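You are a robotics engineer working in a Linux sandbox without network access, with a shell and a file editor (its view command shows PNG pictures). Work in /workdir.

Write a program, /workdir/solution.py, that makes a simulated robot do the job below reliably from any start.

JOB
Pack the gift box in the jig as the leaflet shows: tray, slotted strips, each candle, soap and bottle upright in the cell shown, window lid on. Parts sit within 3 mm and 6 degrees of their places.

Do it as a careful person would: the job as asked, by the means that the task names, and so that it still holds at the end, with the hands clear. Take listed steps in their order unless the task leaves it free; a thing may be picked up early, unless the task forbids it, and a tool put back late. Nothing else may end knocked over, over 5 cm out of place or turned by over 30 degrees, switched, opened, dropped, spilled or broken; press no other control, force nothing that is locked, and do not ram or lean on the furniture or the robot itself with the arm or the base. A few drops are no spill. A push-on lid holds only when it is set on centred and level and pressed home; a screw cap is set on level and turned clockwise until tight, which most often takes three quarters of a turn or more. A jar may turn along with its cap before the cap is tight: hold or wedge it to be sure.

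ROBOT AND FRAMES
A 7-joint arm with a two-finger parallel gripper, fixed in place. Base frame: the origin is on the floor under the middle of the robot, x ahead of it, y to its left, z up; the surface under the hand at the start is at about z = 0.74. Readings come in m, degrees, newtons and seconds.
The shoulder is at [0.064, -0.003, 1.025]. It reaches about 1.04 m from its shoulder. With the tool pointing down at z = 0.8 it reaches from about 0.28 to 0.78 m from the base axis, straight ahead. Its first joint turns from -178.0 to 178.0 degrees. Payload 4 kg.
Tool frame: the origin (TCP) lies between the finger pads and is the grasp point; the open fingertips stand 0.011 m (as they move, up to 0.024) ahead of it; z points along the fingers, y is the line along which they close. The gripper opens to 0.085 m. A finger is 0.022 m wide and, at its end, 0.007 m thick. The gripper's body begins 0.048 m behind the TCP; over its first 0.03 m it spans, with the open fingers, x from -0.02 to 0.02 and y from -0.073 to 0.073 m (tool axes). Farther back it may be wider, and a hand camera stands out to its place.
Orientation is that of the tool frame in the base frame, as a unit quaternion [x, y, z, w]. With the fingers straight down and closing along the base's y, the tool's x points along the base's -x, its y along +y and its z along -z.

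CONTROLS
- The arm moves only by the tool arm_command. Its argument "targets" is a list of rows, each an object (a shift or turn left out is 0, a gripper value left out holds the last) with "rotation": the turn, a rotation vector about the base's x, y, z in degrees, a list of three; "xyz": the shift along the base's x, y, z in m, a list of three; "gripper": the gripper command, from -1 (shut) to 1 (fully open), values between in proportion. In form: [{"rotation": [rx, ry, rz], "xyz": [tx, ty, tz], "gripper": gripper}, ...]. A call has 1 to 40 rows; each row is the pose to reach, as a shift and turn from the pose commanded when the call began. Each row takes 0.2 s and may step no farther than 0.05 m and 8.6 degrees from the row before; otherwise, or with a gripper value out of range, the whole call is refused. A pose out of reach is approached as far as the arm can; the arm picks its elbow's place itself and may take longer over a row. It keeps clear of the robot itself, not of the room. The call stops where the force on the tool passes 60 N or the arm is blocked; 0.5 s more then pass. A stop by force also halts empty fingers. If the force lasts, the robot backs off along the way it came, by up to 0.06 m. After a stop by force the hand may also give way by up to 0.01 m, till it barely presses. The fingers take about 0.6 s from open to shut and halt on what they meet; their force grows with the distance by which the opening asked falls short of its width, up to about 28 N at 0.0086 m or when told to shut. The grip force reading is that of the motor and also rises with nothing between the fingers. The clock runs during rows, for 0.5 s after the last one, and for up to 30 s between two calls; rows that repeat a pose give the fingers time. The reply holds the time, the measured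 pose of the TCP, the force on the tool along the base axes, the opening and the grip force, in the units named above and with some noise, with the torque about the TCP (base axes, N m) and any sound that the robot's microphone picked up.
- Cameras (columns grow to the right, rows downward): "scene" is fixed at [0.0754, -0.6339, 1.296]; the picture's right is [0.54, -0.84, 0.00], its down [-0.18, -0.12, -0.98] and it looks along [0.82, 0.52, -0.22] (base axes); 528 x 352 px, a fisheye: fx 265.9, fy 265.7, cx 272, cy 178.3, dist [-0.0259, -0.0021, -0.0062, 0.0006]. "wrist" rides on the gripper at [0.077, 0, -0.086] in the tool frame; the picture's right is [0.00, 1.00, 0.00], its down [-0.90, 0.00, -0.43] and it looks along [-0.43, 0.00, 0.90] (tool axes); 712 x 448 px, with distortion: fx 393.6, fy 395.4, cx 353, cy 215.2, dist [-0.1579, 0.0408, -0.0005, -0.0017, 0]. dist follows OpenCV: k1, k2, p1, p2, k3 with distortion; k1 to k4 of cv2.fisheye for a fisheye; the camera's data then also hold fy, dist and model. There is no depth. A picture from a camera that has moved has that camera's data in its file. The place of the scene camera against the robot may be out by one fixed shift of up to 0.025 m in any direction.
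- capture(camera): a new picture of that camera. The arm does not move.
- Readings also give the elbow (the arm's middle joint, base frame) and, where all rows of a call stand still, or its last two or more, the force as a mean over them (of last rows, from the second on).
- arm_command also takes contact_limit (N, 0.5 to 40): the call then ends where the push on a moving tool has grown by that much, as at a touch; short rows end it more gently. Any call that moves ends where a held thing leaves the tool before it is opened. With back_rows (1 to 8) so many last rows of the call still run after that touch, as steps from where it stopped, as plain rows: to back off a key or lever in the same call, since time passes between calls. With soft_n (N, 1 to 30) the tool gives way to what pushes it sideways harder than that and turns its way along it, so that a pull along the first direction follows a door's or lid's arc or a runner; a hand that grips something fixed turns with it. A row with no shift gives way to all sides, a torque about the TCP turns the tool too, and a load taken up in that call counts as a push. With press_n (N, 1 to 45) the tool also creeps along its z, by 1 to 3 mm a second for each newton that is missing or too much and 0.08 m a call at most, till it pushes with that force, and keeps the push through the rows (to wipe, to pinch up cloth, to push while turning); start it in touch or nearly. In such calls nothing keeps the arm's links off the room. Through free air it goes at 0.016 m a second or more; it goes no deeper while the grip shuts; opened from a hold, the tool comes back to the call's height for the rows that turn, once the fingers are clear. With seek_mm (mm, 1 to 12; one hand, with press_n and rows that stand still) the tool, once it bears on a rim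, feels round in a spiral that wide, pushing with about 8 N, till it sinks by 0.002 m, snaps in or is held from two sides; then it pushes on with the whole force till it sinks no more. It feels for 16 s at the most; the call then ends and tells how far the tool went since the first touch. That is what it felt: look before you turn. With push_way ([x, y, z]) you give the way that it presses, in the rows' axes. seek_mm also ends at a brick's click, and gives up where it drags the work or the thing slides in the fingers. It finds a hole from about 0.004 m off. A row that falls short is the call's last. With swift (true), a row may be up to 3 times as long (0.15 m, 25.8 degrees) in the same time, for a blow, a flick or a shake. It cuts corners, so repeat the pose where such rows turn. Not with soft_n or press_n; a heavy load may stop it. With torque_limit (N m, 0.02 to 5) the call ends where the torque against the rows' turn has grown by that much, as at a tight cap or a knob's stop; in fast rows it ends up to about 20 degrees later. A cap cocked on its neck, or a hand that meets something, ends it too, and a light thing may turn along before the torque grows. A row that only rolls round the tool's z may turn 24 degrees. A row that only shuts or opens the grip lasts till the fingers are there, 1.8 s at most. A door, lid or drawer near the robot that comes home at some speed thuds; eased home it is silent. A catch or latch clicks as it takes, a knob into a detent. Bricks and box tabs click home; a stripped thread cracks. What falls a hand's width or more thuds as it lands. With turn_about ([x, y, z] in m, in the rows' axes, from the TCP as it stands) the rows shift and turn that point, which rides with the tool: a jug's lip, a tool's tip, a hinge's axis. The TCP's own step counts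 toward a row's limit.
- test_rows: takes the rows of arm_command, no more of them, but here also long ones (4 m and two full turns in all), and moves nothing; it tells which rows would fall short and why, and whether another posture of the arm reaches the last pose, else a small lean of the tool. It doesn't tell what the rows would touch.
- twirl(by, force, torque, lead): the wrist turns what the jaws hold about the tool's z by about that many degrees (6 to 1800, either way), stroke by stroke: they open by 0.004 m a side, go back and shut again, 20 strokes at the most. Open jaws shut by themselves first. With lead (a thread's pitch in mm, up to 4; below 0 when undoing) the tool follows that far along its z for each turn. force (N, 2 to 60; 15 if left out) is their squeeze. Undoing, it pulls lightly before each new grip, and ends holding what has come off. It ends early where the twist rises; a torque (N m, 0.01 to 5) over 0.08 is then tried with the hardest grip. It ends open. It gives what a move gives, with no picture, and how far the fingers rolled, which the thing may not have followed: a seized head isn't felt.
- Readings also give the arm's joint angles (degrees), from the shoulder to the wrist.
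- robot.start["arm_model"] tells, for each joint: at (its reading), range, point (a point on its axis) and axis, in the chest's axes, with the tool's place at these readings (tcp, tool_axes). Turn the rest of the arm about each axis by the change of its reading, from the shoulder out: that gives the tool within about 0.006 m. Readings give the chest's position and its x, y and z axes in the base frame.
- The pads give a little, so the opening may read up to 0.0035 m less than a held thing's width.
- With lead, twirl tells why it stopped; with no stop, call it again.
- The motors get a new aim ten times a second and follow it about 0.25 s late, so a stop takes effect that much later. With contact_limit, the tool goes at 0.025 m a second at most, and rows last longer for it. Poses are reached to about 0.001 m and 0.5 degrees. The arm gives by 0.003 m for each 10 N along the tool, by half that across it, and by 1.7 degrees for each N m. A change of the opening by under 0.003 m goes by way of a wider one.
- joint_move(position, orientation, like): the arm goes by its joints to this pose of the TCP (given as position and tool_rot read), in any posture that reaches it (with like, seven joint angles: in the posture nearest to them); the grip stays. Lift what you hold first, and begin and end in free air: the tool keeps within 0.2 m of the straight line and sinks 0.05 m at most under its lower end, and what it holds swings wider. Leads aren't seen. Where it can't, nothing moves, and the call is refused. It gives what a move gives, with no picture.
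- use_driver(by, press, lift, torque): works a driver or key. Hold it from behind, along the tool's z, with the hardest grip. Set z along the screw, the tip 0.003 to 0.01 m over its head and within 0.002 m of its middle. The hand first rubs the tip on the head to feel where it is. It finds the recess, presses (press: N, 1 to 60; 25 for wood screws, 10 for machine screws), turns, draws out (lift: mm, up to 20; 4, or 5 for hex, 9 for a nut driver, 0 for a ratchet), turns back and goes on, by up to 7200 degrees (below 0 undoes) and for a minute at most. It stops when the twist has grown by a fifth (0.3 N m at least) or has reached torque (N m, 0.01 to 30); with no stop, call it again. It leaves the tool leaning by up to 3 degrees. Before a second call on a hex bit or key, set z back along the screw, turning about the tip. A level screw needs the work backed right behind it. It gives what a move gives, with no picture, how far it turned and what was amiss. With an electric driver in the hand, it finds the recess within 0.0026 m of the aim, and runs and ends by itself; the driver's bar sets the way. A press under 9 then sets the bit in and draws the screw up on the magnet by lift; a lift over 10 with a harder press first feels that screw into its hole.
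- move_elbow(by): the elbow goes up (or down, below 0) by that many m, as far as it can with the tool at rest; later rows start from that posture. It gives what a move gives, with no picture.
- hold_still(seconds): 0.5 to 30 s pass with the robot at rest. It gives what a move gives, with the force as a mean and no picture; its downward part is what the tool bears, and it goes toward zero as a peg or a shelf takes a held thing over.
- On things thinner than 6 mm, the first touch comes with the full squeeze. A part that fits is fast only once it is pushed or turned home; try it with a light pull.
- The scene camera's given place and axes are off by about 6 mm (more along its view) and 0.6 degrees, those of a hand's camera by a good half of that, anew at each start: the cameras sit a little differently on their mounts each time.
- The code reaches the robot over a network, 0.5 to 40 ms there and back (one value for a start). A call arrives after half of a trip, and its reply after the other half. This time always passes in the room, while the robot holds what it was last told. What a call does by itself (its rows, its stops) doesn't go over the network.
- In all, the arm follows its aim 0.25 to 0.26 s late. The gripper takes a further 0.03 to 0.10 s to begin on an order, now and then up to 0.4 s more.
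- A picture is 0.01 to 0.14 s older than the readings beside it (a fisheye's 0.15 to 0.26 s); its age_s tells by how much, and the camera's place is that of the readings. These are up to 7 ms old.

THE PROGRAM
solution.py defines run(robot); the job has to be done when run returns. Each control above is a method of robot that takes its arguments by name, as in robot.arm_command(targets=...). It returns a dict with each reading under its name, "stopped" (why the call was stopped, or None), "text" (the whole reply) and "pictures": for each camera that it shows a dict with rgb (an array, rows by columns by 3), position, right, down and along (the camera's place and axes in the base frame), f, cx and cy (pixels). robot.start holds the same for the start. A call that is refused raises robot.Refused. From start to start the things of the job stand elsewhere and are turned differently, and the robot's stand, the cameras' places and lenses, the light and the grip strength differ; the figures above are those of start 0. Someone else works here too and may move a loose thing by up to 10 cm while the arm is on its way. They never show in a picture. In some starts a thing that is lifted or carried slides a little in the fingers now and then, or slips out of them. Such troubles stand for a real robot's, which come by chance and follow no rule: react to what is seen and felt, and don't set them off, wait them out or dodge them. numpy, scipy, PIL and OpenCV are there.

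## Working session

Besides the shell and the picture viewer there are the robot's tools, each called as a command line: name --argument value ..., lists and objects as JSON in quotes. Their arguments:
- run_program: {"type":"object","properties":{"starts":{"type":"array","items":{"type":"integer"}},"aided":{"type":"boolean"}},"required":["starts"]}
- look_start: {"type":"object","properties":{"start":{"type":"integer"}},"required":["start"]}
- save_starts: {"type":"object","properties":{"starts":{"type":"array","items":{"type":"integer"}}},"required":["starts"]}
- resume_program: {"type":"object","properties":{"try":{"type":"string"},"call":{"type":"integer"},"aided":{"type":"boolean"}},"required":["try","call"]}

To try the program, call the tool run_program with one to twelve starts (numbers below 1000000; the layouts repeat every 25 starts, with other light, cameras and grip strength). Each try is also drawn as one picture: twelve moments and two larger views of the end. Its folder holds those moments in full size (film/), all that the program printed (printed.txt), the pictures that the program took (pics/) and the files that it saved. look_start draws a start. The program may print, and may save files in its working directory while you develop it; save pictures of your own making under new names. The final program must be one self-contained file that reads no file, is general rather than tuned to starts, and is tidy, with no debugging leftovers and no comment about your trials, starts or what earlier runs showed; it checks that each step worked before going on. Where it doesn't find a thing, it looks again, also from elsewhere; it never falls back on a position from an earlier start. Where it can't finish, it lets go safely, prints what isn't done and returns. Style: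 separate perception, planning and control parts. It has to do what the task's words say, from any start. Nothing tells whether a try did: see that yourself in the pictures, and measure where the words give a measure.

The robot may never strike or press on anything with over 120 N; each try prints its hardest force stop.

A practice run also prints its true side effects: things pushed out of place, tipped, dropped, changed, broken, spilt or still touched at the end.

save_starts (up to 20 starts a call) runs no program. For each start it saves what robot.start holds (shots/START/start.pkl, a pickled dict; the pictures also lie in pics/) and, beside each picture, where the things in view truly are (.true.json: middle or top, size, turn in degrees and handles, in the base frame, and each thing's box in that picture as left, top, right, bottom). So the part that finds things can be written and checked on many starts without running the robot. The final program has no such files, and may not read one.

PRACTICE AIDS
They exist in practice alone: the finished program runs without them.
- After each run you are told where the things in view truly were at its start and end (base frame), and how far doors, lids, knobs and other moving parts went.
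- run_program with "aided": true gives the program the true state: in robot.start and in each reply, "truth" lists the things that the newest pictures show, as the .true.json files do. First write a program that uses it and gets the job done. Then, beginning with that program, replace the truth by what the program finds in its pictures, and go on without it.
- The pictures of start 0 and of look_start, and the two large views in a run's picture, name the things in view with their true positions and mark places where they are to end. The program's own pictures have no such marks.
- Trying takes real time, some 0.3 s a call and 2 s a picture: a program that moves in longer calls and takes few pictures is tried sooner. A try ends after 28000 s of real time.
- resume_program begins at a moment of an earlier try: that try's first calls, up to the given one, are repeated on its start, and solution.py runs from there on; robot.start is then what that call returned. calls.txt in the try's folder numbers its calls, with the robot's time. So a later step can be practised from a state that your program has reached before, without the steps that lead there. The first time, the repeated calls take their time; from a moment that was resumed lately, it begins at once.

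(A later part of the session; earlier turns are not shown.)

```bash
cd /workdir && cat src/30_planning.py
```

```text
# ======================================================================================
# Planning: what the arm reaches, and the room that the hand and the things take up
# ======================================================================================

SHOULDER = np.array([0.06, 0.0, 1.025])
UPPER_ARM, FOREARM, WRIST_TO_TCP = 0.4208, 0.3143, 0.3095
LENS, SIGHT = np.array([0.0768, 0.0, -0.0857]), unit(np.array([-0.25, 0.0, 0.99]))
WIDE_OPEN, FINGER_HALF = 0.085, 11 * MM
HOVER, CRUISE_HEIGHT = 0.075, TABLE_HEIGHT + 0.085

# A box, or the cylinder within it, given by two corners in the frame `pose`.
Solid = namedtuple("Solid", "pose corners round", defaults=[False])


def hand_axes(heading, pitch=0.0):
    """Fingers down and camera toward `heading`; a pitch below 0 leans the fingertips that way too."""
    return turn(Z * heading) @ turn(Y * pitch) @ turn(X * 180)


def raised(pose, height):
    return shifted(pose, Z * height)


def posture(tool):
    """The joint angles for a pose of the tool with the elbow up, and the distance from shoulder to wrist."""
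    wrist = place(tool, -WRIST_TO_TCP * Z) - SHOULDER
    span = norm(wrist)
    elbow = np.arccos(np.clip((span ** 2 - UPPER_ARM ** 2 - FOREARM ** 2) / (2 * UPPER_ARM * FOREARM), -1, 1))
    lift = angle_between(wrist, Z) - bearing((UPPER_ARM + FOREARM * np.cos(elbow), FOREARM * np.sin(elbow)))
    hand = (turn(Z * bearing(wrist)) @ turn(Y * (lift + np.degrees(elbow)))).T @ tool[:3, :3]
    wrist_joints = -bearing(hand[:, 2]), angle_between(hand[:, 2], Z), bearing(hand[2])
    return np.array([bearing(wrist), lift, 0.0, np.degrees(elbow), *wrist_joints]), span


def reachable(tool, strict=True):
    """Plans are strict, so that there is room left for corrections."""
    joints, span = posture(tool)
    spare = 1.0 if strict else 0.0
    return (0.27 + 0.02 * spare < span < 0.728 - 0.012 * spare and abs(joints[4]) < 110 - 20 * spare
            and 12 + 8 * spare < joints[5] < 114 - 5 * spare and abs(joints[6]) < 170 - 12 * spare)


def walls(inner, outer, height):
    ends = [np.array([(inner[0], -outer[1], 0), (outer[0], outer[1], height)]),
            np.array([(-outer[0], inner[1], 0), (outer[0], outer[1], height)])]
    return ends + [corners * (-1, -1, 1) for corners in ends]


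BODY = {
    "tray": walls(RIM_INNER, TRAY_HALF, TRAY_HEIGHT) + [box(TRAY_HALF, 0, TRAY_FLOOR)],
    "lid": [box(LID_HALF, 0, LID_HEIGHT), box(BOW_HALF, LID_HEIGHT, LID_HEIGHT + BOW_HEIGHT)],
    "bottle": [box([GOOD_RADIUS] * 2, 0, CAP_FOOT - 4 * MM), box([CAP_RADIUS] * 2, 0, HEIGHT["bottle"])],
    **{kind: [box([GOOD_RADIUS] * 2, 0, HEIGHT[kind])] for kind in ("candle", "soap")},
    **{kind: [box((length / 2, STRIP_THICKNESS / 2), 0, STRIP_HEIGHT)] for kind, length in STRIP_LENGTH.items()},
}


def solids(part):
    return [Solid(part.pose, corners, part.kind in GOOD_HEIGHT) for corners in BODY[part.kind]]


def furniture(bench, jig, pad, plan):
    """The bench with the wall at its left end, the jig, the pad and the leaflet, as far as they are known."""
    shapes = [(frame(), box((2, 2), 0, TABLE_HEIGHT)), (bench, np.array([(-1.5, -1, -1), (-0.58, 1, 1)])),
              (jig, box(JIG_HALF, -JIG_THICKNESS, 0)), (pad, np.column_stack([PAD_CORNERS, (-PAD_THICKNESS, 0)])),
              (plan, np.array([(*-PLAN_CENTRE, -0.1), (*(LEAFLET_SIZE - PLAN_CENTRE), 0.005)]))]
    shapes += [(jig, np.array([middle - run * BLOCK_HALF_LENGTH, middle + run * BLOCK_HALF_LENGTH - out * BLOCK_WIDTH + Z * BLOCK_HEIGHT]))
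               for middle, out, run in BLOCKS]
    return [Solid(pose, corners) for pose, corners in shapes if pose is not None]


def room_above(jig):
    return Solid(jig, box(JIG_HALF + 0.01, -JIG_THICKNESS, 0.2))


def distances(solid, points):
    half = np.abs(solid.corners[1] - solid.corners[0]) / 2
    own = np.abs(local(solid.pose, points) - solid.corners.mean(axis=0))
    over = np.stack([norm(own[..., :2]), own[..., 2]], axis=-1) - half[1:] if solid.round else own - half
    return norm(np.maximum(over, 0)) + np.minimum(over.max(axis=-1), 0)


def skin(corners, spacing):
    """Points all over the faces of a box."""
    ticks = [np.linspace(a, b, int(abs(b - a) / spacing) + 2) for a, b in corners.T]
    points = np.array(list(product(*ticks)))
    return points[np.any((points == corners[0]) | (points == corners[1]), axis=1)]


@lru_cache
def part_skin(kind):
    points = np.concatenate([skin(corners, 0.015) for corners in BODY[kind]])
    if kind in GOOD_HEIGHT:
        points[:, :2] *= GOOD_RADIUS / np.maximum(norm(points[:, :2]), GOOD_RADIUS)[:, None]
    return points


@lru_cache
def hand_skin(opening):
    sections = [piece[:4] + share * (piece[4:] - piece[:4]) for piece in finger_pieces(opening) for share in np.linspace(0, 1, 6)]
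    finger = np.unique(np.concatenate([skin(section[[0, 3]], 0.012) for section in sections]), axis=0)
    body = [skin(np.array(corners), 0.025) for corners in (
        [(-0.020, -0.045, -0.078), (0.020, 0.045, -0.048)],
        [(-0.072, -0.045, -0.125), (0.107, 0.045, -0.072)],
        [(-0.048, -0.048, -0.350), (0.082, 0.048, -0.125)])]
    return np.concatenate([finger, finger * (1, -1, 1)] + body)


@lru_cache
def closing_skin(width, opening):
    return np.concatenate([hand_skin(between) for between in np.arange(width, opening, 3 * MM)])


def clearance(points, obstacles, enough):
    """The least distance from points to obstacles, or `enough` if it is more."""
    low, high = points.min(axis=0), points.max(axis=0)
    least = enough
    for solid in obstacles:
        if distances(solid, (low + high) / 2) < norm(high - low) / 2 + least:
            least = min(least, distances(solid, points).min())
    return least


# ======================================================================================
# Planning: paths and viewpoints
# ======================================================================================

ROW_SHIFT, ROW_TURN = 0.045, 7.8


def eased(rows):
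    """Shares of the way for a move that takes so many rows at full speed, with a soft start and end."""
    count = int(rows) + 1
    while True:
        speeds = np.minimum(1, np.minimum(np.arange(count) + 1, count - np.arange(count)) / 2.5)
        if speeds.sum() >= rows:
            return np.cumsum(speeds) / speeds.sum()
        count += 1


def straight(start, goal):
    shift, swing = apart(start, goal)
    return [blend(start, goal, share) for share in eased(max(shift / ROW_SHIFT, swing / ROW_TURN))]


def polar(tool):
    """Bearing and distance from the arm's first axis, height, heading against the bearing, pitch and roll."""
    offset = tool[:3, 3] - SHOULDER
    heading, pitch, roll = Rotation.from_matrix(tool[:3, :3] @ turn(X * 180)).as_euler("ZYX", degrees=True)
    return np.array([bearing(offset), norm(offset[:2]), tool[2, 3], wrap(heading - bearing(offset)), pitch, roll])


def from_polar(values):
    azimuth, radius, height, spin, pitch, roll = values
    position = SHOULDER * (1, 1, 0) + turn(Z * azimuth) @ (radius, 0, height)
    return frame(position, hand_axes(azimuth + spin, pitch) @ turn(X * roll))


def arc(start, goal):
    """A path round the arm's first axis, on which the wrist never winds past its stop."""
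    first, change = polar(start), polar(goal) - polar(start)
    probes = [from_polar(first + share * change) for share in np.linspace(0, 1, 9)]
    rows = 8 * np.max([np.divide(apart(a, b), (ROW_SHIFT, ROW_TURN)) for a, b in zip(probes, probes[1:])])
    return [from_polar(first + share * change) for share in eased(rows)]


def route(start, goal, points, obstacles):
    """A path up, over and down for a hand whose surface, with its load, is `points`."""
    def aloft(tool, height):
        return raised(tool, max(0.0, height - place(tool, points)[:, 2].min()))

    def drawn_in(tool, radius, slant):
        values = polar(tool)
        return from_polar([values[0], min(values[1], radius), *values[2:4], *values[4:] * slant])

    ways = product((9, 0.62, 0.55, 0.48), (0, 0.02, 0.05, 0.12, -0.025, -0.05), (1, 0))
    for radius, extra, slant in sorted(ways, key=lambda way: max(way[1], -10 * way[1]) - min(way[0], 0.7) - 0.3 * way[2]):
        first, last = aloft(start, CRUISE_HEIGHT + extra), aloft(goal, CRUISE_HEIGHT + extra)
        stops = [first, drawn_in(first, radius, slant), drawn_in(last, radius, slant), last]
        over = [pose for a, b in zip(stops, stops[1:]) if not np.allclose(a, b, atol=1e-4) for pose in arc(a, b)]
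        room = min(0.008, *(0.8 * clearance(place(end, points), obstacles, 1.0) for end in (first, last)))
        if room > 0.003 and all(reachable(pose, strict=False) for pose in over + ([first] if first[2, 3] > start[2, 3] else [])) and \
                all(clearance(place(pose, points), obstacles, room) >= room for pose in over):
            up, down = (straight(a, b) if abs(a[2, 3] - b[2, 3]) > 0.1 * MM else [] for a, b in ((start, first), (last, goal)))
            return up + over + down
    raise OutOfReach("there is no free path")


def viewpoint(target, distance, obstacles, spin=0.0, pitch=-20.0, lean=0.0):
    """A pose from which the camera sees `target`; `lean` tips its gaze away from the robot."""
    azimuth, points = bearing(target - SHOULDER), hand_skin(WIDE_OPEN)
    for share, extra in product((1, 0.6, 0), sorted(range(-40, 41, 5), key=abs)):
        axes = turn(Z * azimuth) @ turn(Y * -(lean + extra)) @ hand_axes(share * spin, pitch)
        tool = frame(target - axes @ (LENS + SIGHT * distance), axes)
        if reachable(tool) and clearance(place(tool, points), obstacles, 0.02) >= 0.02:
            return tool
    raise OutOfReach("there is no place to look from")


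# ======================================================================================
# Planning: grasps
# ======================================================================================

# The tool's pose in the part's frame, the width between the pads when they hold it, the openings
# for taking it and for letting it go, and how much this grip is disliked. The fingers go
# `deeper` if there is room, and as they close they may `lift` the part into another pose.
Grip = namedtuple("Grip", "tool width approach release cost deeper lift", defaults=[0.0, np.eye(4)])
# A grip with its cost where it is used, the likeness of the part that it refers to, and where it is to go.
Choice = namedtuple("Choice", "cost grip pose goal", defaults=[np.inf, None, None, None])
DIP_ANGLE = {"long": 6.0, "short": 10.0}
OVERHANG = 68 * MM  # of a wall or strip beyond the fingers, so that its end is in the picture
RUN_IN, LEDGE_OVERHANG = 28 * MM, 14 * MM


def pinch(point, heading, pitch, depth, width):
    """The tool aimed at a point on top of a part, with the lowest corner of its fingers `depth` below it."""
    axes, angle = hand_axes(heading, pitch), np.radians(pitch)
    ahead = (depth - FINGER_HALF * abs(np.sin(angle))) / np.cos(angle)
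    return frame(point + axes[:, 2] * (ahead - fingertip(width)), axes)


def backed(tool, distance):
    """The tool drawn back from a grip, as steeply as the plane of its pads allows."""
    return shifted(tool, distance * unit(Z - tool[:3, 1] * tool[2, 1]))


def hovering(tool):
    return raised(backed(tool, RUN_IN), HOVER - RUN_IN)


def grips(kind):
    """The grips with which a part can be put into its place."""
    top = Z * HEIGHT[kind]
    if kind == "tray":
        middle, width = (RIM_OUTER + RIM_INNER) / 2, RIM_OUTER - RIM_INNER
        spots = [((RIM_OUTER[0] - OVERHANG, side * middle[1], 0), 0, width[1], 0.0) for side in (-1, 1)]
        spots += [((side * middle[0], RIM_OUTER[1] - OVERHANG, 0), 90, width[0], 1.5) for side in (-1, 1)]
        spots += [((CELL / 2, side * middle[1], 0), 0, width[1], 2.5) for side in (-1, 1)]
        return [Grip(pinch(top + spot, heading, pitch, 18 * MM, w), w, 0.022, 0.016, cost + abs(pitch) / 15)
                for spot, heading, w, cost in spots for pitch in range(-30, 31, 10)]
    if kind in STRIP_LENGTH:
        spot = top + X * (STRIP_LENGTH[kind] / 2 - OVERHANG)
        return ([Grip(pinch(spot, 0, pitch, depth * MM, STRIP_THICKNESS), STRIP_THICKNESS, opening * MM, 0.014, cost + abs(pitch) / 10)
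                 for depth, opening, cost in ((21, 18, 0), (17, 14, 1), (14, 13, 2.5)) for pitch in range(-30, 21, 5)]
                + [edge_grip(spot[0], pitch, sense * lift) for pitch, sense, lift in product((0, -10, -20, 10), (-1, 1), (18, 25, 35))])
    if kind == "lid":
        return [bow_grip(0, pitch, 0.045) for pitch in range(-30, 31, 10)]
    width = 2 * (CAP_RADIUS if kind == "bottle" else GOOD_RADIUS)
    depth = min(15 * MM, HEIGHT[kind] + TRAY_FLOOR - TRAY_HEIGHT - 2 * MM)
    return [Grip(pinch(top, 0, pitch, depth, width), width, width + 0.018, width + 0.008, abs(pitch + 3) / 15)
            for pitch in (0, -10, 10, -20, 20, -30, 30, -45, 45)]


def bow_grip(skew, pitch, opening):
    width = 2 * BOW_HALF[1]
    tool = pinch(Z * (LID_HEIGHT + BOW_HEIGHT), skew, pitch, BOW_HEIGHT - 2 * MM, width)
    return Grip(tool, width, opening, opening, abs(skew) / 10 + abs(pitch) / 15)


def edge_grip(x, pitch, lift):
    """A pinch of a strip's top edge, which the lower finger may first raise by an angle like the page of a book."""
    angle = np.radians(lift)
    opening = max(0.016, 0.012 + 2 * STRIP_HEIGHT * abs(np.sin(angle)))
    return Grip(pinch(np.array([x, 0, STRIP_HEIGHT]), 0, pitch, 12 * MM, STRIP_THICKNESS), STRIP_THICKNESS, opening, 0.014,
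                3 + abs(x) / 0.05 + abs(pitch) / 10 + (lift / 15) ** 2,
                lift=frame(axes=turn(X * lift)) @ frame(Z * STRIP_HEIGHT * (np.cos(angle) - 1)))


def width_grip(x, heading, pitch, margin):
    """A grip across a strip that lies flat."""
    face = frame((x, STRIP_THICKNESS / 2, STRIP_HEIGHT / 2), np.column_stack([X, -Z, Y]))
    return Grip(face @ pinch(0 * Z, heading, pitch, 1.0 * MM, STRIP_HEIGHT), STRIP_HEIGHT, STRIP_HEIGHT + margin, STRIP_HEIGHT + 0.01,
                abs(x) / 0.05 + abs(pitch) / 5 + 0.012 / margin, deeper=7 * MM)


def side_grip(kind, height, slant, margin):
    """A grip across a good at some height, with the fingers slanted against its axis; 0 is from its top."""
    width = 2 * (CAP_RADIUS if kind == "bottle" and height > CAP_FOOT else GOOD_RADIUS)
    tool = frame(Z * height, turn(Y * slant)) @ pinch(0 * Z, 0, 0, 9 * MM, width)
    return Grip(tool, width, width + margin, width + 0.012, abs(height - 0.026) / 0.02 + 0.018 / margin)


def makeshift_grips(kind):
    """Further grips, which are only good for moving a part to where it can be taken properly."""
    if kind == "lid":
        return [bow_grip(skew, pitch, 0.045 + abs(skew) * 0.8 * MM) for skew in range(-50, 51, 10) for pitch in range(-55, 1, 5)]
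    if kind in STRIP_LENGTH:
        spots = (0, -CELL, CELL)
        return ([edge_grip(*way) for way in product(spots, (0, -20, 20), (0, -18, 18, -25, 25, -35, 35))]
                + [width_grip(*way) for way in product(spots, (0, 180), (0, -15, 15), (0.014, 0.007))])
    if kind in GOOD_HEIGHT:
        heights = (0.012, 0.024, 0.052) if kind == "bottle" else (0.012, 0.026, 0.042)
        return [side_grip(kind, *way) for way in product(heights, (-150, -125, -95, -70, -50, -25, 25, 50, 70, 95, 125, 150), (0.018, 0.008))]
    return []


def resting_places(kind, pad, tray):
    """Poses in which a part may be put down for a while: on the pad, and for a flat strip on the tray's end walls."""
    if kind in STRIP_LENGTH:
        ledge = frame((RIM_OUTER[0] + LEDGE_OVERHANG - STRIP_HEIGHT, 0, TRAY_HEIGHT + STRIP_THICKNESS / 2), np.column_stack([Y, Z, X]))
        return ([pad @ frame(Y * (index * STRIP_PITCH + side * 9 * MM)) for index in range(-2, 3) for side in (-1, 1)]
                + [tray @ flat((0, 0, 0), yaw) @ ledge for yaw in (0, 180)])
    if kind == "lid":
        return [pad @ flat(Y * y, yaw) for y in (-0.02, 0.03, 0.08) for yaw in range(0, 180, 15)]
    spots = [(0.09, -1.5 * STRIP_PITCH, 0), (0.02, -0.5 * STRIP_PITCH, 0)]
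    lying = frame((-HEIGHT[kind] / 2, 0, GOOD_RADIUS), turn(Y * 90))
    return [pad @ frame(spot) for spot in spots] + [pad @ flat(spots[1], yaw) @ lying for yaw in range(0, 360, 60)]


def lies_flat(part):
    return part.kind in STRIP_LENGTH and abs(part.pose[2, 1]) > 0.9


def likenesses(part):
    """The poses in which a part looks the same as it does now."""
    return [part.pose @ flat((0, 0, 0), yaw) for yaw in range(0, 360, 15 if part.kind in GOOD_HEIGHT else 180)]


def nearest_likeness(part, pose):
    return min(likenesses(part), key=lambda likeness: apart(likeness, pose)[1])


def easiest(part, tool_in_part, width, opening, obstacles, near, strict=True, dip=0.0):
    """Of a part's likenesses, the one for which the hand is best placed: (cost, pose), or (inf, None).

    Nothing else may get between the fingers, and the arm must be able to tip the part's front end down by `dip`.
    """
    points, options = hand_skin(opening), []
    for pose in likenesses(part):
        tool = pose @ tool_in_part
        if tool[2, 2] > -0.25:
            continue
        tipped = raised(swung(tool, tool[:3, 3], pose[:3, 1] * dip), 0.055)
        if all(reachable(stage, strict) for stage in (tool, hovering(tool), tipped)):
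            spin, slant = polar(tool)[3], 180 - tilt(tool)
            options.append((abs(spin - polar(near)[3]) / 200 * min(1 + (slant / 35) ** 4, 5) + (spin / 150) ** 4 + (slant / 50) ** 4, pose))
    best = np.inf, None
    for cost, pose in sorted(options, key=lambda option: option[0]):
        if cost < best[0]:
            tool = pose @ tool_in_part
            room = min(clearance(place(backed(tool, share * RUN_IN), points), obstacles, 6 * MM) for share in (0, 0.5, 1))
            cost += (6 - room / MM) ** 2 / 8
            if room > 0.3 * MM and cost < best[0] and clearance(place(tool, closing_skin(width, opening)), obstacles, MM) > -0.7 * MM:
                best = cost, pose
    return best


def takings(part, choices, obstacles, near):
    """Those of some grips that suit a part where it is, the best first."""
    options = [(easiest(part, grip.lift @ grip.tool, grip.width, grip.approach, obstacles, near), grip) for grip in choices]
    return sorted((Choice(cost + grip.cost, grip, pose) for (cost, pose), grip in options if pose is not None), key=lambda choice: choice.cost)


def best_move(kind, options, goals, obstacles, dip=0.0):
    """The best of some takings for bringing a part to one of some goals, each given with its own cost."""
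    best = Choice()
    for extra, goal in sorted(goals, key=lambda item: item[0]):
        for option in options:
            if extra + option.cost < best.cost:
                grip = option.grip
                leaving, _ = easiest(Part(kind, goal), grip.tool, grip.width, grip.release, obstacles, option.pose @ grip.tool, dip=dip)
                if extra + option.cost + leaving < best.cost:
                    best = Choice(extra + option.cost + leaving, grip, option.pose, goal)
    return best


def choose_grip(part, goal, obstacles, near):
    """The proper grip that best suits a part both where it is and at its goal."""
    return best_move(part.kind, takings(part, grips(part.kind), obstacles, near), [(0, goal)], obstacles, DIP_ANGLE.get(part.kind, 0.0))


def choose_detour(part, goal, places, obstacles, near):
    """A move to one of some places from which a part can go on to its goal, at once or after one more move."""
    def move(start, stops):
        return best_move(part.kind, takings(start, grips(part.kind) + makeshift_grips(part.kind), obstacles, near), stops, obstacles)

    stops = [(choose_grip(Part(part.kind, pose), goal, obstacles, near).cost + tilt(pose) / 15, pose) for pose in places]
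    choice = move(part, stops)
    if choice.grip is None:
        choice = move(part, [(move(Part(part.kind, pose), stops).cost, pose) for cost, pose in stops if cost == np.inf])
    return choice


def poke(point, headings, obstacles, near, stroke=0 * X):
    """The shut fingers with their tips at a point, with room to come down to it and to go on by a stroke, or None."""
    tools = [pinch(point, heading, pitch, 0.0, 0.0) for heading, pitch in product(headings, (0, -20, 20, -35))]
    for tool in sorted(tools, key=lambda tool: abs(polar(tool)[3] - polar(near)[3]) - 5 * tilt(tool)):
        stages = [raised(tool, HOVER), raised(tool, 0.02), tool, shifted(tool, stroke / 2), shifted(tool, stroke)]
        if all(reachable(stage) and clearance(place(stage, hand_skin(0.0)), obstacles, MM) > 0.3 * MM for stage in stages):
            return tool
    return None


def choose_shove(part, obstacles, near, haven):
    """Where the shut fingers start, and the stroke with which they push a part to more room, rather toward a haven."""
    body = place(part.pose, part_skin(part.kind))
    low, high = body[:, 2].min(), body[:, 2].max()
    beside = [solid for solid in obstacles if place(solid.pose, solid.corners)[:, 2].max() > low + 3 * MM]
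    options = []
    for heading, length in product(range(0, 360, 30), (0.035, 0.015)):
        way = turn(Z * heading) @ X
        crowding = np.clip(1 + depth_in(beside, body + way * length) / 0.025, 0, 2).mean()
        options.append((crowding + 4 * (norm(part.middle + way * length - haven) - norm(part.middle - haven)) - 8 * length, heading, length))
    for _, heading, length in sorted(options):
        if lies_flat(part):
            stroke = turn(Z * heading) @ X * length
            tool = poke(part.middle + Z * STRIP_THICKNESS, range(0, 360, 30), obstacles, near, stroke)
            if tool is not None and depth_in(beside, body + stroke).max() < max(depth_in(beside, body).max(), 0) + 0.5 * MM:
                return tool, stroke
            continue
        for height, aside in product((low + 2 * MM, (low + high) / 2, max(high - 8 * MM, low + 2 * MM)), (0, -0.05, 0.05)):
            lane = flat((*part.middle[:2], height), heading) @ frame(Y * aside)
            ahead = [x for x, y, z in local(lane, body) if abs(y) < 9 * MM and z > -MM]
            if ahead:
                gap = 0.013 + (high - height) / 5
                stroke = lane[:3, 0] * (gap - 0.007 + length)
                tool = poke(place(lane, X * (min(ahead) - gap)), (heading - 90, heading + 90), obstacles, near, stroke)
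                if tool is not None:
                    return tool, stroke
    raise Trouble(f"there is no way to grasp or to shift the {part.name}")


def free_places(kind, places, obstacles):
    return [pose for pose in places if clearance(place(raised(pose, 6 * MM), part_skin(kind)), obstacles, 1.0) > 4 * MM]
```

```bash
cd /workdir && cat src/40_control.py && sed -n 1,330p src/50_job.py
```

```text
# ======================================================================================
# Control
# ======================================================================================

class Hand:
    """Moves the arm and the gripper, and keeps the latest readings."""

    def __init__(self, robot):
        self.robot, self.camera = robot, Camera()
        self._read(robot.start)
        self.aim, self.squeezing, self.touched = self.pose, False, False
        self.tool_in_camera = inverse(frame(LENS, self.pose[:3, :3].T @ camera_pose(robot.start["pictures"]["wrist"])[:3, :3]))

    def _read(self, reply):
        self.pose = frame(reply["position"], Rotation.from_quat(reply["tool_rot"]).as_matrix())
        self.opening, self.force, self.moment = reply["gripper_width"], np.array(reply["wrist_force"]), np.array(reply["moment"])
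        self.joints, self.stopped = np.array(reply["joint angles"]), reply["stopped"]

    def _call(self, control, **arguments):
        try:
            reply = getattr(self.robot, control)(**arguments)
        except self.robot.Refused as refusal:
            raise Trouble(f"the robot refused: {refusal}") from refusal
        if "position" in reply:
            self._read(reply)
        return reply

    def look(self):
        data = self._call("capture", camera="wrist")["pictures"]["wrist"]
        self.pose = camera_pose(data) @ self.tool_in_camera
        return Picture(data, self.camera, self.pose, self.opening)

    def follow(self, path, opening=None, **options):
        """Pass through poses, one row each. Returns whether the robot got to the end."""
        self.squeezing = self.squeezing if opening is None else opening == 0
        while path:
            rows = []
            for pose in path[:40]:
                swing = turn_vector(pose[:3, :3] @ self.aim[:3, :3].T)
                if norm(swing) > 165:
                    break
                rows.append({"xyz": (pose[:3, 3] - self.aim[:3, 3]).tolist(), "rotation": swing.tolist()})
                if opening is not None:
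                    rows[-1]["gripper"] = float(np.clip(2 * opening / WIDE_OPEN - 1, -1, 1))
            self._call("arm_command", targets=rows, **options)
            self.aim, path = self.pose if self.stopped else path[len(rows) - 1], path[len(rows):]
            if self.stopped or apart(self.pose, self.aim)[0] > 8 * MM:
                return False
        return True

    def move(self, path, opening=None):
        if not self.follow(path, opening):
            raise Trouble(f"a move ended early ({self.stopped})")

    def travel(self, path, opening):
        """In free air the hand is where it was told to be, which rids its aim of what pressing has left in it."""
        self.aim = self.pose
        self.move(path, opening)
        self.aim = self.pose

    def go(self, goal, opening=None):
        self.move(straight(self.aim, goal), opening)

    def settle(self, goal, within=0.9 * MM):
        """The arm wanders a little while it moves; take that out by small steps."""
        for _ in range(4):
            shift, swing = apart(self.pose, goal)
            if shift < within and swing < 0.5:
                break
            self.aim = self.pose
            self.go(blend(self.pose, goal, 0.8))
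        self.aim = self.pose

    def feel(self, goal, force, step=5 * MM, **options):
        """Move slowly toward a pose until something pushes back. Returns how much of the way was left."""
        shift, swing = apart(self.aim, goal)
        way, count = unit(goal[:3, 3] - self.aim[:3, 3]), int(np.ceil(max(shift / step, swing / 1.5, 1)))
        self.touched = not self.follow([blend(self.aim, goal, (k + 1) / count) for k in range(count)], contact_limit=force, **options)
        left = (goal[:3, 3] - self.pose[:3, 3]) @ way
        if left > 3 * MM:
            self.relax()
        return left

    def relax(self):
        """Stop straining toward an aim that was not reached."""
        if apart(self.pose, self.aim)[0] > 2 * MM:
            self.follow(straight(self.aim, self.pose))
        self.aim = self.pose

    def press(self, path, way, force):
        """Follow a path while pushing another way with a steady force."""
        self.follow(path, press_n=force, push_way=list(map(float, way)))
        self.aim = self.pose

    def bearing_point(self, height):
        """Where, at a given height, the thing that the hand presses down is borne."""
        lever = np.cross(self.force, self.moment) / max(self.force @ self.force, 1.0)
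        return self.pose[:3, 3] + lever + self.force * (height - self.pose[2, 3] - lever[2]) / max(self.force[2], 1.0)

    def grip(self, opening):
        self.follow([self.aim], opening)

    def swing_to(self, tool):
        """Go to a pose by the joints, with the elbow up."""
        self._call("joint_move", position=tool[:3, 3].tolist(), like=posture(tool)[0].tolist(),
                   orientation=Rotation.from_matrix(tool[:3, :3]).as_quat().tolist())
        self.aim = self.pose


# ======================================================================================
# The job: looking round
# ======================================================================================

BENCH_VIEWS = [(0.04, -0.07), (0.14, 0.12), (0.38, 0.10), (0.36, -0.07)]
SEARCH_SPOTS = list(product((-0.42, -0.2, 0.02, 0.24, 0.46), (-0.13, 0.09)))
ROUND_VIEWS = [{"spin": 80, "pitch": 12}, {"spin": 0, "pitch": -30}, {"spin": -80, "pitch": 12}]


class Explorer:
    """Moves about without touching anything, and keeps what is known about the bench."""

    def __init__(self, robot):
        self.hand = Hand(robot)
        self.bench = self.jig = self.pad = self.plan = self.layout = self.tray = self.tray_home = self.lid = None
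        self.strips, self.goods = [], []
        self.held = self.in_hand = None

    def parts(self, but=None):
        return [part for part in [self.tray, self.lid] + self.strips + self.goods if part not in (None, but, self.held)]

    def fixtures(self):
        return furniture(self.bench, self.jig, self.pad, self.plan)

    def obstacles(self, but=None):
        return self.fixtures() + [solid for part in self.parts(but) if not part.lost for solid in solids(part)]

    def travel(self, goal, opening=None):
        points = hand_skin(max(opening or 0, self.hand.opening))
        if self.held:
            points = np.concatenate([points, place(self.in_hand, part_skin(self.held.kind))])
        self.hand.travel(route(self.hand.pose, goal, points, self.obstacles()), opening)

    def view(self, target, distance, **way):
        self.travel(viewpoint(target, distance, self.obstacles(), **way), None if self.held else WIDE_OPEN)
        return self.hand.look()

    def view_bench(self, x, y, distance, **way):
        return self.view(place(self.bench, (x, y, 0)), distance, **way)

    def view_round(self, target, distance):
        """Pictures of a place from up to three sides, beginning with the nearest."""
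        pictures = []
        for way in ROUND_VIEWS[::1 if polar(self.hand.aim)[3] > 0 else -1]:
            try:
                pictures.append(self.view(target, distance, **way))
            except OutOfReach:
                continue
        return pictures

    def locate_jig(self):
        """Find the jig, and calibrate the camera on it from afar and from close by."""
        for azimuth in (30, 0, 60, 15, 45):
            self.hand.swing_to(from_polar((azimuth, 0.58, 1.15, 0, -25, 0)))
            pictures = [self.hand.look()]
            self.bench = find_jig(pictures)
            if self.bench is None:
                continue
            pictures += self.view_round(self.bench[:3, 3], 0.36)
            pictures += self.view_round(place(self.bench, (-0.07, -0.045, 0)), 0.20)
            fit = calibrate_on_jig(self.bench, pictures)
            if fit.support > 0.5:
                self.bench = self.jig = fit.pose
                return
        raise Trouble("the jig was not found")

    def read_leaflet(self):
        for x, distance, spin in ((0.11, 0.29, -80), (0.06, 0.30, -50), (0.16, 0.27, -100), (0.1, 0.36, 0)):
            pictures = [self.view(place(self.bench, (x, 0.23, 0.025)), distance, spin=spin, pitch=-15, lean=30)]
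            self.plan = find_plan(pictures, self.bench)
            self.layout = None if self.plan is None else read_plan(pictures, self.plan)
            if self.layout:
                return
        raise Trouble("the leaflet could not be read")

    def locate_rack_and_lid(self):
        for shift in (0.0, 0.05, -0.05):
            pictures = [self.view_bench(-0.33, y + shift, distance) for y, distance in ((0.17, 0.45), (-0.06, 0.33))]
            rack, lid = find_rack(pictures, self.bench), find_lid(pictures, place(self.bench, (-0.33, 0.15, 0)), 0.25)
            if rack and lid:
                self.strips, self.lid = [Part(kind, pose) for kind, pose in zip(RACK, rack)], Part("lid", lid.pose)
                self.pad = level(rack[2], TABLE_HEIGHT + PAD_THICKNESS)
                return
        raise Trouble("the strips or the lid were not found")

    def locate_tray_and_goods(self):
        pictures = []
        for shift in (0.0, 0.06, -0.06):
            pictures += [self.view_bench(x + shift, y - shift / 2, 0.44) for x, y in BENCH_VIEWS]
            tray = find_tray(pictures, place(self.bench, (0.3, 0.1, 0)), 0.3)
            self.goods = find_goods(pictures, place(self.bench, (0.18, -0.02, 0)), 0.45)
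            if tray and len(self.goods) >= len(self.layout):
                break
        if not tray:
            raise Trouble("the tray was not found")
        self.tray, self.tray_home = Part("tray", tray.pose), tray.pose

    def spot(self, part):
        """Look for a part from where the hand is. Returns whether it is still about where it was."""
        fresh, part.fresh = part.fresh, False
        before, pose = part.pose, None if fresh and tilt(part.pose) > 10 else refit(part, [self.hand.look()])
        if pose is None:
            part.lost = not fresh
            return fresh
        part.pose = nearest_likeness(Part(part.kind, pose), before)
        shift, swing = apart(part.pose, before)
        return shift < 12 * MM and swing < 15

    def seek(self, part):
        """Look for a lost part, first about where it was and then all over the bench, and confirm it from close by."""
        known = [other for other in self.parts(part) if not other.lost] + [Part("jig", self.jig)]
        last = np.array([*part.middle[:2], TABLE_HEIGHT + 0.03])
        spots = sorted((place(self.bench, (x, y, 0.015)) for x, y in SEARCH_SPOTS), key=lambda spot: norm(spot - last))
        for centre in [last] + spots:
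            for distance in (0.39, 0.28):
                pictures = self.view_round(centre, distance)
                pose = find_part(part, pictures, centre, known, self.fixtures()) if len(pictures) > 1 else None
                if pose is None:
                    break
                centre = Part(part.kind, pose).middle
            else:
                part.pose, part.lost, part.fresh = pose, False, True
                return
        raise Trouble(f"the {part.name} was not found")

    def measure_jig(self):
        """The jig is loose. Find it again, and return the picture of it."""
        picture = self.view(self.jig[:3, 3], 0.28, spin=polar(self.hand.aim)[3])
        pose = refit_jig(self.jig, [picture])
        if pose is None:
            pose = find_jig(self.view_round(self.jig[:3, 3], 0.45))
            if pose is None:
                raise Trouble("the jig was not seen")
            self.jig = pose
            picture = self.view(self.jig[:3, 3], 0.28)
            pose = refit_jig(self.jig, [picture])
        self.jig = self.jig if pose is None else pose
        return picture

    def in_jig(self, pose):
        return norm(local(self.jig, pose[:3, 3])[:2]) < 4.5 * MM and pose[2, 3] < self.jig[2, 3] + 6 * MM and tilt(pose) < 2

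    def measure_tray(self):
        """Measure the jig and the tray in it, and return the picture of them."""
        picture = self.measure_jig()
        pose = refit(Part("tray", self.jig), [picture])
        if pose is None or not self.in_jig(pose):
            self.tray.lost, self.tray.seat = True, None
            raise Trouble("the tray does not sit in the jig")
        self.move_tray(level(pose, self.jig[2, 3]))
        return picture

    def track_tray(self, picture):
        """Correct the tray's pose from a picture taken close above it. Returns whether it was seen."""
        covers = [good for good in self.goods if good.seat is not None and good is not self.held]
        if self.held in self.goods:
            covers.append(Part(self.held.kind, picture.tool @ self.in_hand))
        pose = refit_rim(self.tray.pose, [picture], [strip for strip in self.strips if strip.seat is not None], covers)
        if pose is not None:
            self.move_tray(pose)
        return pose is not None

    def move_tray(self, pose):
        self.tray.pose = pose
        for part in self.parts():
            if part.seat is not None:
                part.pose = pose @ part.seat


# ======================================================================================
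# The job: taking things and putting them down
# ======================================================================================

DIP, DIP_GAP = 10 * MM, {"long": 8 * MM, "short": 6 * MM}
GROOVE_TAPS = np.array([4, 0, -2, 2, -4, 4]) * MM
CIRCLE = np.array([turn(Z * angle) @ X for angle in range(0, 360, 45)])


class Handler(Explorer):
    """Takes parts, carries them and fits them in."""

    def __init__(self, robot):
        super().__init__(robot)
        self.grip = None

    def holding(self):
        return self.hand.squeezing and 0.55 * self.grip.width < self.hand.opening < self.grip.approach - 3 * MM

    def carrying(self, pose):
        """The pose of the tool that brings the held part to a pose."""
        return pose @ inverse(self.in_hand)

    def places_for(self, part):
        if part is self.tray:
            return [self.tray_home]
        return free_places(part.kind, resting_places(part.kind, self.pad, self.tray.pose), self.obstacles(but=part))

    def fetch(self, part, goal, aside=False):
        """Take a part so that it can go to its goal; if need be, or if asked, put it `aside` first."""
        for _ in range(6):
            if part.lost:
                self.seek(part)
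            obstacles = self.obstacles(but=part) + part.snags
            choice = Choice() if aside else choose_grip(part, goal, obstacles, self.hand.aim)
            detour = choice.grip is None
            if detour:
                choice = choose_detour(part, goal, self.places_for(part), obstacles, self.hand.aim)
            if choice.grip is None or len(part.snags) > 2:
                self.shove(part)
                raise Trouble(f"the {part.name} could not be grasped where it was")
            part.pose = choice.pose
            self.travel(hovering(part.pose @ choice.grip.lift @ choice.grip.tool), choice.grip.approach)
            if self.spot(part):
                self.take(part, choice.grip)
                if detour:
                    self.put_down([choice.goal])
                if aside or not detour:
                    return
        raise Trouble(f"the {part.name} could not be taken")

    def take(self, part, grip):
        """From above a part, close the fingers on it."""
        hand, tool = self.hand, part.pose @ grip.lift @ grip.tool
        tips = [(0, side * (grip.approach / 2 + 3 * MM), fingertip(grip.approach)) for side in (-1, 1)]
        part.snags += [Solid(tool @ frame(tip), box((6 * MM, 6 * MM), -6 * MM, 6 * MM)) for tip in tips]
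        hand.go(backed(tool, RUN_IN), grip.approach)
        if hand.feel(backed(tool, -grip.deeper), 4.0) > grip.deeper + 5 * MM:
            part.lost = part.seat is None
            raise Trouble(f"the fingers met something on their way to the {part.name}")
        if hand.touched and grip.deeper:
            hand.go(backed(hand.pose, 2.5 * MM), grip.width + 6 * MM)
            hand.feel(backed(hand.aim, -7 * MM), 3.0, step=3.5 * MM)
        if hand.touched:
            hand.go(backed(hand.pose, fingertip(grip.width) - fingertip(hand.opening) + 0.3 * MM))
        else:
            hand.settle(backed(tool, -grip.deeper), 2.0 * MM)
        slip = local(tool, hand.pose[:3, 3]) * (1, 0, 1)
        hand.grip(0.0)
        self.held, self.in_hand, self.grip = part, shifted(inverse(grip.tool), -slip), grip
        if not self.holding():
            raise Trouble(f"the fingers missed the {part.name}")
        part.snags = []

    def shove(self, part):
        """Push a part out of a place where it cannot be grasped; a flat strip is dragged under the fingertips."""
        hand, part.lost, part.snags = self.hand, True, []
        tool, stroke = choose_shove(part, self.obstacles(but=part), hand.aim, self.bench[:3, 3])
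        self.travel(raised(tool, HOVER), 0.0)
        hand.go(raised(tool, 0.025))
        hand.feel(raised(tool, -4 * MM), 2.5)
        if lies_flat(part):
            hand.press([shifted(hand.aim, stroke * share) for share in np.linspace(0, 1, 9)], -Z, 4.0)
            hand.go(raised(hand.aim, 0.01))
        else:
            hand.go(raised(hand.pose, 0.8 * MM))
            hand.feel(shifted(hand.aim, stroke), 4.0)
            hand.go(shifted(hand.aim, -unit(stroke) * 3 * MM))

    def bring(self, goals, dip=0.0):
        """Bring the held part over the easiest of some goals. Returns the likeness of that goal which it is to take."""
        options = [easiest(Part(self.held.kind, goal), inverse(self.in_hand), self.grip.width, self.grip.release, self.obstacles(),
                           self.hand.aim, strict=False, dip=dip) for goal in goals]
        _, goal = min(options, key=lambda option: option[0], default=(np.inf, None))
        if goal is None:
            raise Trouble(f"the hand cannot bring the {self.held.name} to its place")
        self.travel(self.carrying(raised(goal, HOVER)))
        if not self.holding():
            raise Trouble(f"the {self.held.name} has slipped out of the fingers")
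        return goal

    def carry(self, goal):
        """Bring the held part over its goal and see how it sits in the fingers. Returns that goal and the picture."""
        kind, hand = self.held.kind, self.hand
        goal, picture = self.bring([goal], DIP_ANGLE.get(kind, 0.0)), hand.look()
        self.in_hand = inverse(hand.pose) @ refit_held(Part(kind, hand.pose @ self.in_hand), picture)
        return goal, picture

    def carry_to_tray(self, seat):
        """Bring the held part over a seat in the tray, which may have moved. Returns its goal."""
        goal, picture = self.carry(self.tray.pose @ seat)
        place_in_tray = inverse(self.tray.pose) @ goal
        if not self.track_tray(picture):
            self.measure_tray()
            goal, picture = self.carry(self.tray.pose @ seat)
            place_in_tray = inverse(self.tray.pose) @ goal
            self.track_tray(picture)
        return self.tray.pose @ place_in_tray

    def release(self):
        self.hand.grip(self.grip.release)
        self.held.pose, self.held = self.hand.pose @ self.in_hand, None
        self.hand.go(raised(self.hand.aim, HOVER))

    def square_strip(self, places):
        """Press the held strip onto a support, so that it sits squarely in the fingers."""
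        hand, tool = self.hand, self.carrying(self.bring(places))
        hand.go(raised(tool, 0.035))
        hand.feel(raised(tool, -0.012), 10.0, soft_n=1.0)
        excess = hand.pose[2, 3] - tool[2, 3]
        hand.settle(raised(tool, excess + 0.5 * MM), 1.2 * MM)
        self.in_hand = inverse(hand.pose) @ raised(hand.pose @ self.in_hand, -excess)

    def put_down(self, places):
        """Put the held part down for a while."""
        hand, part = self.hand, self.held
        part.seat = None
        if part.kind in STRIP_LENGTH:
            self.square_strip(places)
        else:
            tool = self.carrying(self.bring(places))
            hand.go(raised(tool, 0.035))
            hand.feel(raised(tool, -0.015), 3.0, step=7 * MM)
        self.release()
        part.lost, part.fresh = part in (self.tray, self.lid), lies_flat(part)

    def set_down(self, goal):
        """From just above it, stand the held part exactly at its goal."""
        hand, tool = self.hand, self.carrying(goal)
        if hand.feel(raised(tool, 4 * MM), 3.0, step=10 * MM) > 12 * MM:
            raise Trouble(f"the {self.held.name} met something on its way down")
        if hand.touched:
            tool = raised(tool, hand.pose[2, 3] - tool[2, 3])
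        for _ in range(3):
            hand.settle(raised(tool, 3.5 * MM), 1.2 * MM)
            hand.feel(raised(tool, -6 * MM), 2.0, step=5 * MM)
            if norm(hand.pose[:2, 3] - tool[:2, 3]) < 1.2 * MM:
                break

    def nudge(self, part, goal):
        """Shift a part by a few millimetres."""
```

```bash
cd /workdir && sed -n 330,650p src/50_job.py
```

```text
        """Shift a part by a few millimetres."""
        choice = choose_grip(part, goal, self.obstacles(but=part) + part.snags, self.hand.aim)
        if choice.grip is None:
            return
        goal, part.pose = goal @ inverse(nearest_likeness(part, goal)) @ choice.pose, choice.pose
        self.travel(hovering(part.pose @ choice.grip.tool), choice.grip.approach)
        self.take(part, choice.grip)
        self.set_down(goal)
        self.release()

    def lower_onto(self, goal, entry, force):
        """Lower the held tray or lid into a close fit that begins `entry` above its goal, and press it home.

        Where a side catches, the torque tells which one, and the part is slid off that edge.
        """
        hand, tool = self.hand, self.carrying(goal)
        half, sense = (LID_HALF, 1) if self.held is self.lid else (TRAY_HALF, -1)
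        hand.go(raised(tool, entry + 5 * MM))
        hand.settle(raised(tool, entry + 5 * MM), 0.8 * MM)
        if hand.feel(raised(tool, entry - 8 * MM), 2.0, step=6 * MM) > 16 * MM:
            raise Trouble(f"something lies under the {self.held.name}")
        for _ in range(7):
            if hand.pose[2, 3] > tool[2, 3] + entry - 6 * MM:
                hand.press([hand.aim] * 4, -Z, 3.5)
            if hand.pose[2, 3] < tool[2, 3] + entry - 6 * MM:
                hand.feel(raised(hand.aim, tool[2, 3] - 8 * MM - hand.aim[2, 3]), force, step=6 * MM, soft_n=1.0)
                if hand.pose[2, 3] < tool[2, 3] + 4 * MM:
                    return
                break
            share = local(goal, hand.bearing_point(goal[2, 3] + entry))[:2] / half
            step = goal[:3, :2] @ (sense * np.sign(share) * (np.abs(share) > 0.75 * np.abs(share).max())) * 0.6 * MM
            if norm((hand.pose[:3, 3] + 3 * step - tool[:3, 3])[:2]) > 6 * MM:
                break
            hand.press([shifted(hand.aim, k * step) for k in (1, 2, 3, 3)], -Z, 2.0)
        raise Trouble(f"the {self.held.name} does not go in")

    def slot_in(self, goal):
        """Dip one end of the held strip, keep it against the wall, lower the other end and push both home."""
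        hand, kind, along, across = self.hand, self.held.kind, goal[:3, 0], goal[:3, 1]
        end, angle = X * STRIP_LENGTH[kind] / 2, DIP_ANGLE[kind]
        on_rim = shifted(goal, Z * (TRAY_HEIGHT - TRAY_FLOOR) - along * DIP_GAP[kind])
        tipped = swung(on_rim, place(on_rim, end), across * angle)
        above, dipped = (self.carrying(tipped @ frame(Z * height)) for height in (4 * MM, -DIP))
        hand.go(above)
        hand.settle(above)
        if hand.feel(dipped, 3.0, step=7 * MM) > 3 * MM:
            raise Misfit("the strip's first end missed its place")
        self.meet_wall(along, across)
        against, rim = hand.aim, place(hand.aim @ self.in_hand, end + Z * DIP)
        hand.press([swung(against, rim, -across * angle * share) for share in np.linspace(0.1, 1, 7)], along, 1.6)
        if abs(hand.moment @ across) > 0.35:
            hand.go(shifted(against, -along * 4 * MM))
            raise Misfit("the strip's second end missed its place")
        hand.go(shifted(hand.aim, -along * 1.6 * MM))
        self.push_home(self.carrying(goal)[2, 3])

    def meet_wall(self, along, across):
        """Push the held strip's dipped end against the wall. A long one taps along it until it sinks into its groove."""
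        hand, start, depths = self.hand, self.hand.aim, []
        for side in GROOVE_TAPS if self.held.kind == "long" else [0]:
            if side or depths:
                back = shifted(hand.aim, -along * 5 * MM) if depths else start
                aside = shifted(back, across * (side - (back[:3, 3] - start[:3, 3]) @ across))
                hand.move([back, aside])
            hand.press([hand.aim] * 4, along, 1.6)
            depths.append((hand.pose[:3, 3] - start[:3, 3]) @ along)
            if depths[-1] > DIP_GAP[self.held.kind] + 12 * MM:
                break
            if self.held.kind == "short" or depths[-1] > min(depths) + 1.8 * MM:
                return
        hand.go(shifted(hand.aim, -along * 5 * MM))
        raise Misfit("the strip's first end did not find its place on the wall")

    def push_home(self, height):
        """Push the held strip down, giving way sideways; where it catches on a slot's mouth, rub it round."""
        hand = self.hand
        for radius in (1.3 * MM, 2.2 * MM, 3 * MM, None):
            hand.feel(raised(hand.aim, height - hand.aim[2, 3] - 6 * MM), 10.0, soft_n=1.0)
            if not self.holding():
                raise Trouble("the strip slipped")
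            if hand.pose[2, 3] < height + 5 * MM:
                return
            if radius:
                caught = hand.pose
                for part in np.split(CIRCLE * radius, 4):
                    hand.press([frame((*(caught[:3, 3] + offset)[:2], hand.aim[2, 3]), caught[:3, :3]) for offset in part], -Z, 3.0)
                    if hand.pose[2, 3] < caught[2, 3] - 3 * MM:
                        break
        raise Misfit("the strip did not go down")

    def back_off(self):
        """After a mishap, get the hand back into free air."""
        hand, part = self.hand, self.held
        hand.relax()
        if part and not self.holding():
            now = hand.pose @ self.in_hand
            part.pose = blend(now, part.pose, min(0.5, 0.12 / max(apart(now, part.pose)[0], MM)))
            part.lost, part.seat, self.held = True, None, None
            if hand.opening > 1.5 * MM:
                hand.grip(self.grip.approach)
        if hand.pose[2, 3] < CRUISE_HEIGHT + 0.04:
            hand.feel(backed(hand.aim, 0.04), 15.0, step=10 * MM, soft_n=1.0)
            hand.aim = hand.pose

    def let_go(self):
        """Before giving up, set down whatever the hand holds, if need be right where it is."""
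        self.back_off()
        if not self.held:
            return
        try:
            self.put_down(self.places_for(self.held))
        except Trouble:
            if self.held:
                self.hand.feel(raised(self.hand.aim, TABLE_HEIGHT - self.hand.aim[2, 3]), 3.0, step=10 * MM)
                self.release()


# ======================================================================================
# The job: the steps of the leaflet
# ======================================================================================

STRIP_SEATS = ([("long", frame((0, y * CELL, TRAY_FLOOR))) for y in (0.5, -0.5)]
               + [("short", flat((x * CELL, 0, TRAY_FLOOR), 90)) for x in (-1, 0, 1)])
CELL_SEATS = {cell: frame(cell_centre(*cell) + Z * TRAY_FLOOR) for cell in product(range(3), range(4))}
LID_SEAT = frame(Z * TRAY_STEP)
SETBACKS = 10


def misplacement(pose, goal, half=(0.0, 0.0)):
    """How far the worst corner of a part lies beside its place."""
    corners = np.array(list(product((-half[0], half[0]), (-half[1], half[1]), [0.0])))
    return norm((place(pose, corners) - place(goal, corners))[:, :2]).max()


def occupant(parts, seat):
    return next((part for part in parts if part and part.seat is not None and np.allclose(part.seat, seat)), None)


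class Packer(Handler):
    """Each step checks its result, and is taken up again whenever that result does not hold."""

    def __init__(self, robot):
        super().__init__(robot)
        self.centred = self.checked = False

    def pending(self):
        """The name and the action of each step that is still to do, in their order."""
        steps = [("finding the jig", self.jig is not None, self.locate_jig),
                 ("reading the leaflet", self.layout, self.read_leaflet),
                 ("finding the strips and the lid", self.lid, self.locate_rack_and_lid),
                 ("finding the tray and the goods", self.tray, self.locate_tray_and_goods),
                 ("putting the tray into the jig", occupant([self.tray], frame()), self.pack_tray)]
        steps += [(f"setting in strip {index + 1}", occupant(self.strips, seat), partial(self.pack_strip, kind, seat))
                  for index, (kind, seat) in enumerate(STRIP_SEATS)]
        steps += [("centring the tray", self.centred, self.centre_tray)]
        steps += [(f"filling row {cell[0] + 1}, column {cell[1] + 1}", occupant(self.goods, seat), partial(self.pack_good, cell))
                  for cell, seat in CELL_SEATS.items()]
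        steps += [("checking the goods", self.checked, self.check_goods),
                  ("putting the lid on", occupant([self.lid], LID_SEAT), self.pack_lid)]
        return [(name, action) for name, done, action in steps if not done]

    def recover(self):
        """After a mishap: empty the hand, find what has gone astray, and clear the jig."""
        self.back_off()
        self.checked = False
        if self.held:
            self.put_down(self.places_for(self.held))
        if self.tray is None:
            return
        for part in self.parts():
            if part.lost and part in self.goods and sum(good.kind == part.kind for good in self.goods) > 4:
                self.goods.remove(part)
            elif part.lost:
                self.seek(part)
        if self.tray.seat is None:
            self.centred = False
            self.tray.seat = frame() if self.in_jig(self.tray.pose) else None
        for part, seat in ((self.lid, LID_SEAT), (self.tray, frame())):
            if part.seat is None and clearance(place(part.pose, part_skin(part.kind)), [room_above(self.jig)], 1.0) < 0:
                self.fetch(part, self.jig @ seat, aside=True)
        if self.tray.seat is not None:
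            self.measure_tray()
            if all(good.seat is None for good in self.goods):
                self.press_strips()

    def pack_tray(self):
        self.measure_jig()
        self.fetch(self.tray, self.jig)
        self.lower_onto(self.carry(self.jig)[0], BLOCK_HEIGHT, 5.0)
        self.release()
        self.measure_tray()
        self.tray.seat = frame()

    def pack_strip(self, kind, seat):
        strip = next(strip for strip in reversed(self.strips) if strip.kind == kind and strip.seat is None)
        self.fetch(strip, self.tray.pose @ seat)
        for tries_left in (2, 1, 0):
            try:
                self.slot_in(self.carry_to_tray(seat))
                break
            except Misfit:
                if not (tries_left and self.holding()):
                    raise
                self.back_off()
                self.square_strip([pose for pose in self.places_for(strip) if tilt(pose) < 45])
        strip.seat = seat
        self.release()

    def press_strips(self):
        """Press on the outer crossings, where one strip may have lifted another, and feel that they are down."""
        for long_seat, short_seat in ((STRIP_SEATS[a][1], STRIP_SEATS[b][1]) for a, b in ((0, 2), (1, 2), (1, 4), (0, 4))):
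            under, over = occupant(self.strips, long_seat), occupant(self.strips, short_seat)
            above = place(self.tray.pose, (short_seat[0, 3], long_seat[1, 3], TRAY_HEIGHT + MM))
            tool = poke(above, range(0, 360, 45), self.obstacles(), self.hand.aim) if under else None
            if tool is None:
                continue
            self.travel(raised(tool, 0.035), 0.0)
            self.hand.feel(raised(tool, -8 * MM), 10.0, step=8 * MM)
            if self.hand.pose[2, 3] > tool[2, 3] + 2 * MM:
                strip = over or under
                strip.lost, strip.seat = True, None
                raise Trouble(f"the {strip.name} stands proud")

    def centre_tray(self):
        """The tray has some play between the jig's blocks."""
        self.press_strips()
        for nudges_left in (2, 1, 0):
            self.measure_tray()
            if not nudges_left or misplacement(self.tray.pose, self.jig, TRAY_HALF - CELL / 2) < 1.5 * MM:
                break
            self.nudge(self.tray, self.jig)
        self.centred = True

    def choose_good(self, kind, goal):
        """A good that is lost or lies on the tray goes first, and otherwise the handiest."""
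        def cost(good):
            if good.lost or outside(*local(self.tray.pose, good.middle)[:2], JIG_HALF) < 0:
                return -1
            return choose_grip(good, goal, self.obstacles(but=good), self.hand.aim).cost

        if not any(good.kind == kind and good.seat is None for good in self.goods):
            self.goods.append(Part(kind, self.bench @ frame(X * 0.3), lost=True))
        return min((good for good in self.goods if good.kind == kind and good.seat is None), key=cost)

    def pack_good(self, cell):
        seat = CELL_SEATS[cell]
        good = self.choose_good(self.layout[cell], self.tray.pose @ seat)
        self.fetch(good, self.tray.pose @ seat)
        goal = self.carry_to_tray(seat)
        if self.hand.feel(self.carrying(raised(goal, TRAY_HEIGHT + 6 * MM)), 3.0, step=10 * MM) > 5 * MM:
            raise Trouble(f"something lies in the {good.name}'s way")
        self.set_down(goal)
        good.seat = seat
        self.release()
        self.centre_good(good, self.hand.look())

    def measure_good(self, good, picture):
        """Correct the pose of a packed good from a picture. Returns whether it was seen standing in its cell."""
        self.track_tray(picture)
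        pose = refit_in_cell(Part(good.kind, self.tray.pose @ good.seat), [picture])
        good.pose = good.pose if pose is None else pose
        return pose is not None

    def centre_good(self, good, picture):
        """Measure a packed good against its cell, and shift it until it stands in the middle."""
        for nudges_left in (3, 2, 1, 0):
            if not (self.measure_good(good, picture) or self.measure_good(good, self.view(good.top, 0.2, spin=60, pitch=0))):
                good.lost, good.seat = True, None
                raise Trouble(f"the {good.name} does not stand in its cell")
            goal = self.tray.pose @ good.seat
            if not nudges_left or misplacement(good.pose, goal) < 1.7 * MM:
                return
            self.nudge(good, goal)
            picture = self.hand.look()

    def check_goods(self):
        picture = self.measure_tray()
        doubtful = []
        for seat in CELL_SEATS.values():
            good, goal = occupant(self.goods, seat), self.tray.pose @ seat
            pose = refit_in_cell(Part(good.kind, goal), [picture])
            if pose is None or misplacement(pose, goal) > 2.3 * MM:
                doubtful.append(good)
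        for good in doubtful:
            self.centre_good(good, self.view(good.top, 0.18, pitch=0))
        self.checked = True

    def pack_lid(self):
        self.fetch(self.lid, self.tray.pose @ LID_SEAT)
        goal, _ = self.carry(self.tray.pose @ LID_SEAT)
        self.lower_onto(goal, TRAY_HEIGHT - TRAY_STEP, 11.0)
        self.release()
        pose = refit_seated_lid(goal, [self.view(self.lid.top, 0.28, spin=polar(self.hand.aim)[3])])
        if pose is None or misplacement(pose, goal) > 4 * MM:
            self.lid.lost = True
            raise Trouble("the lid does not sit on the tray")
        self.lid.seat = LID_SEAT


def run(robot):
    packer, setbacks, upset = Packer(robot), Counter(), False
    while pending := packer.pending():
        name, action = pending[0]
        try:
            packer.recover() if upset else action()
            upset = False
        except Trouble as trouble:
            setbacks[name], upset = setbacks[name] + 1, True
            print(f"Setback while {name}: {trouble}.")
            if setbacks[name] > SETBACKS:
                with suppress(Trouble):
                    packer.let_go()
                print(f"Stopped. Not done: {'; '.join(name for name, _ in pending)}.")
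                return
    print("The gift box is packed.")
```

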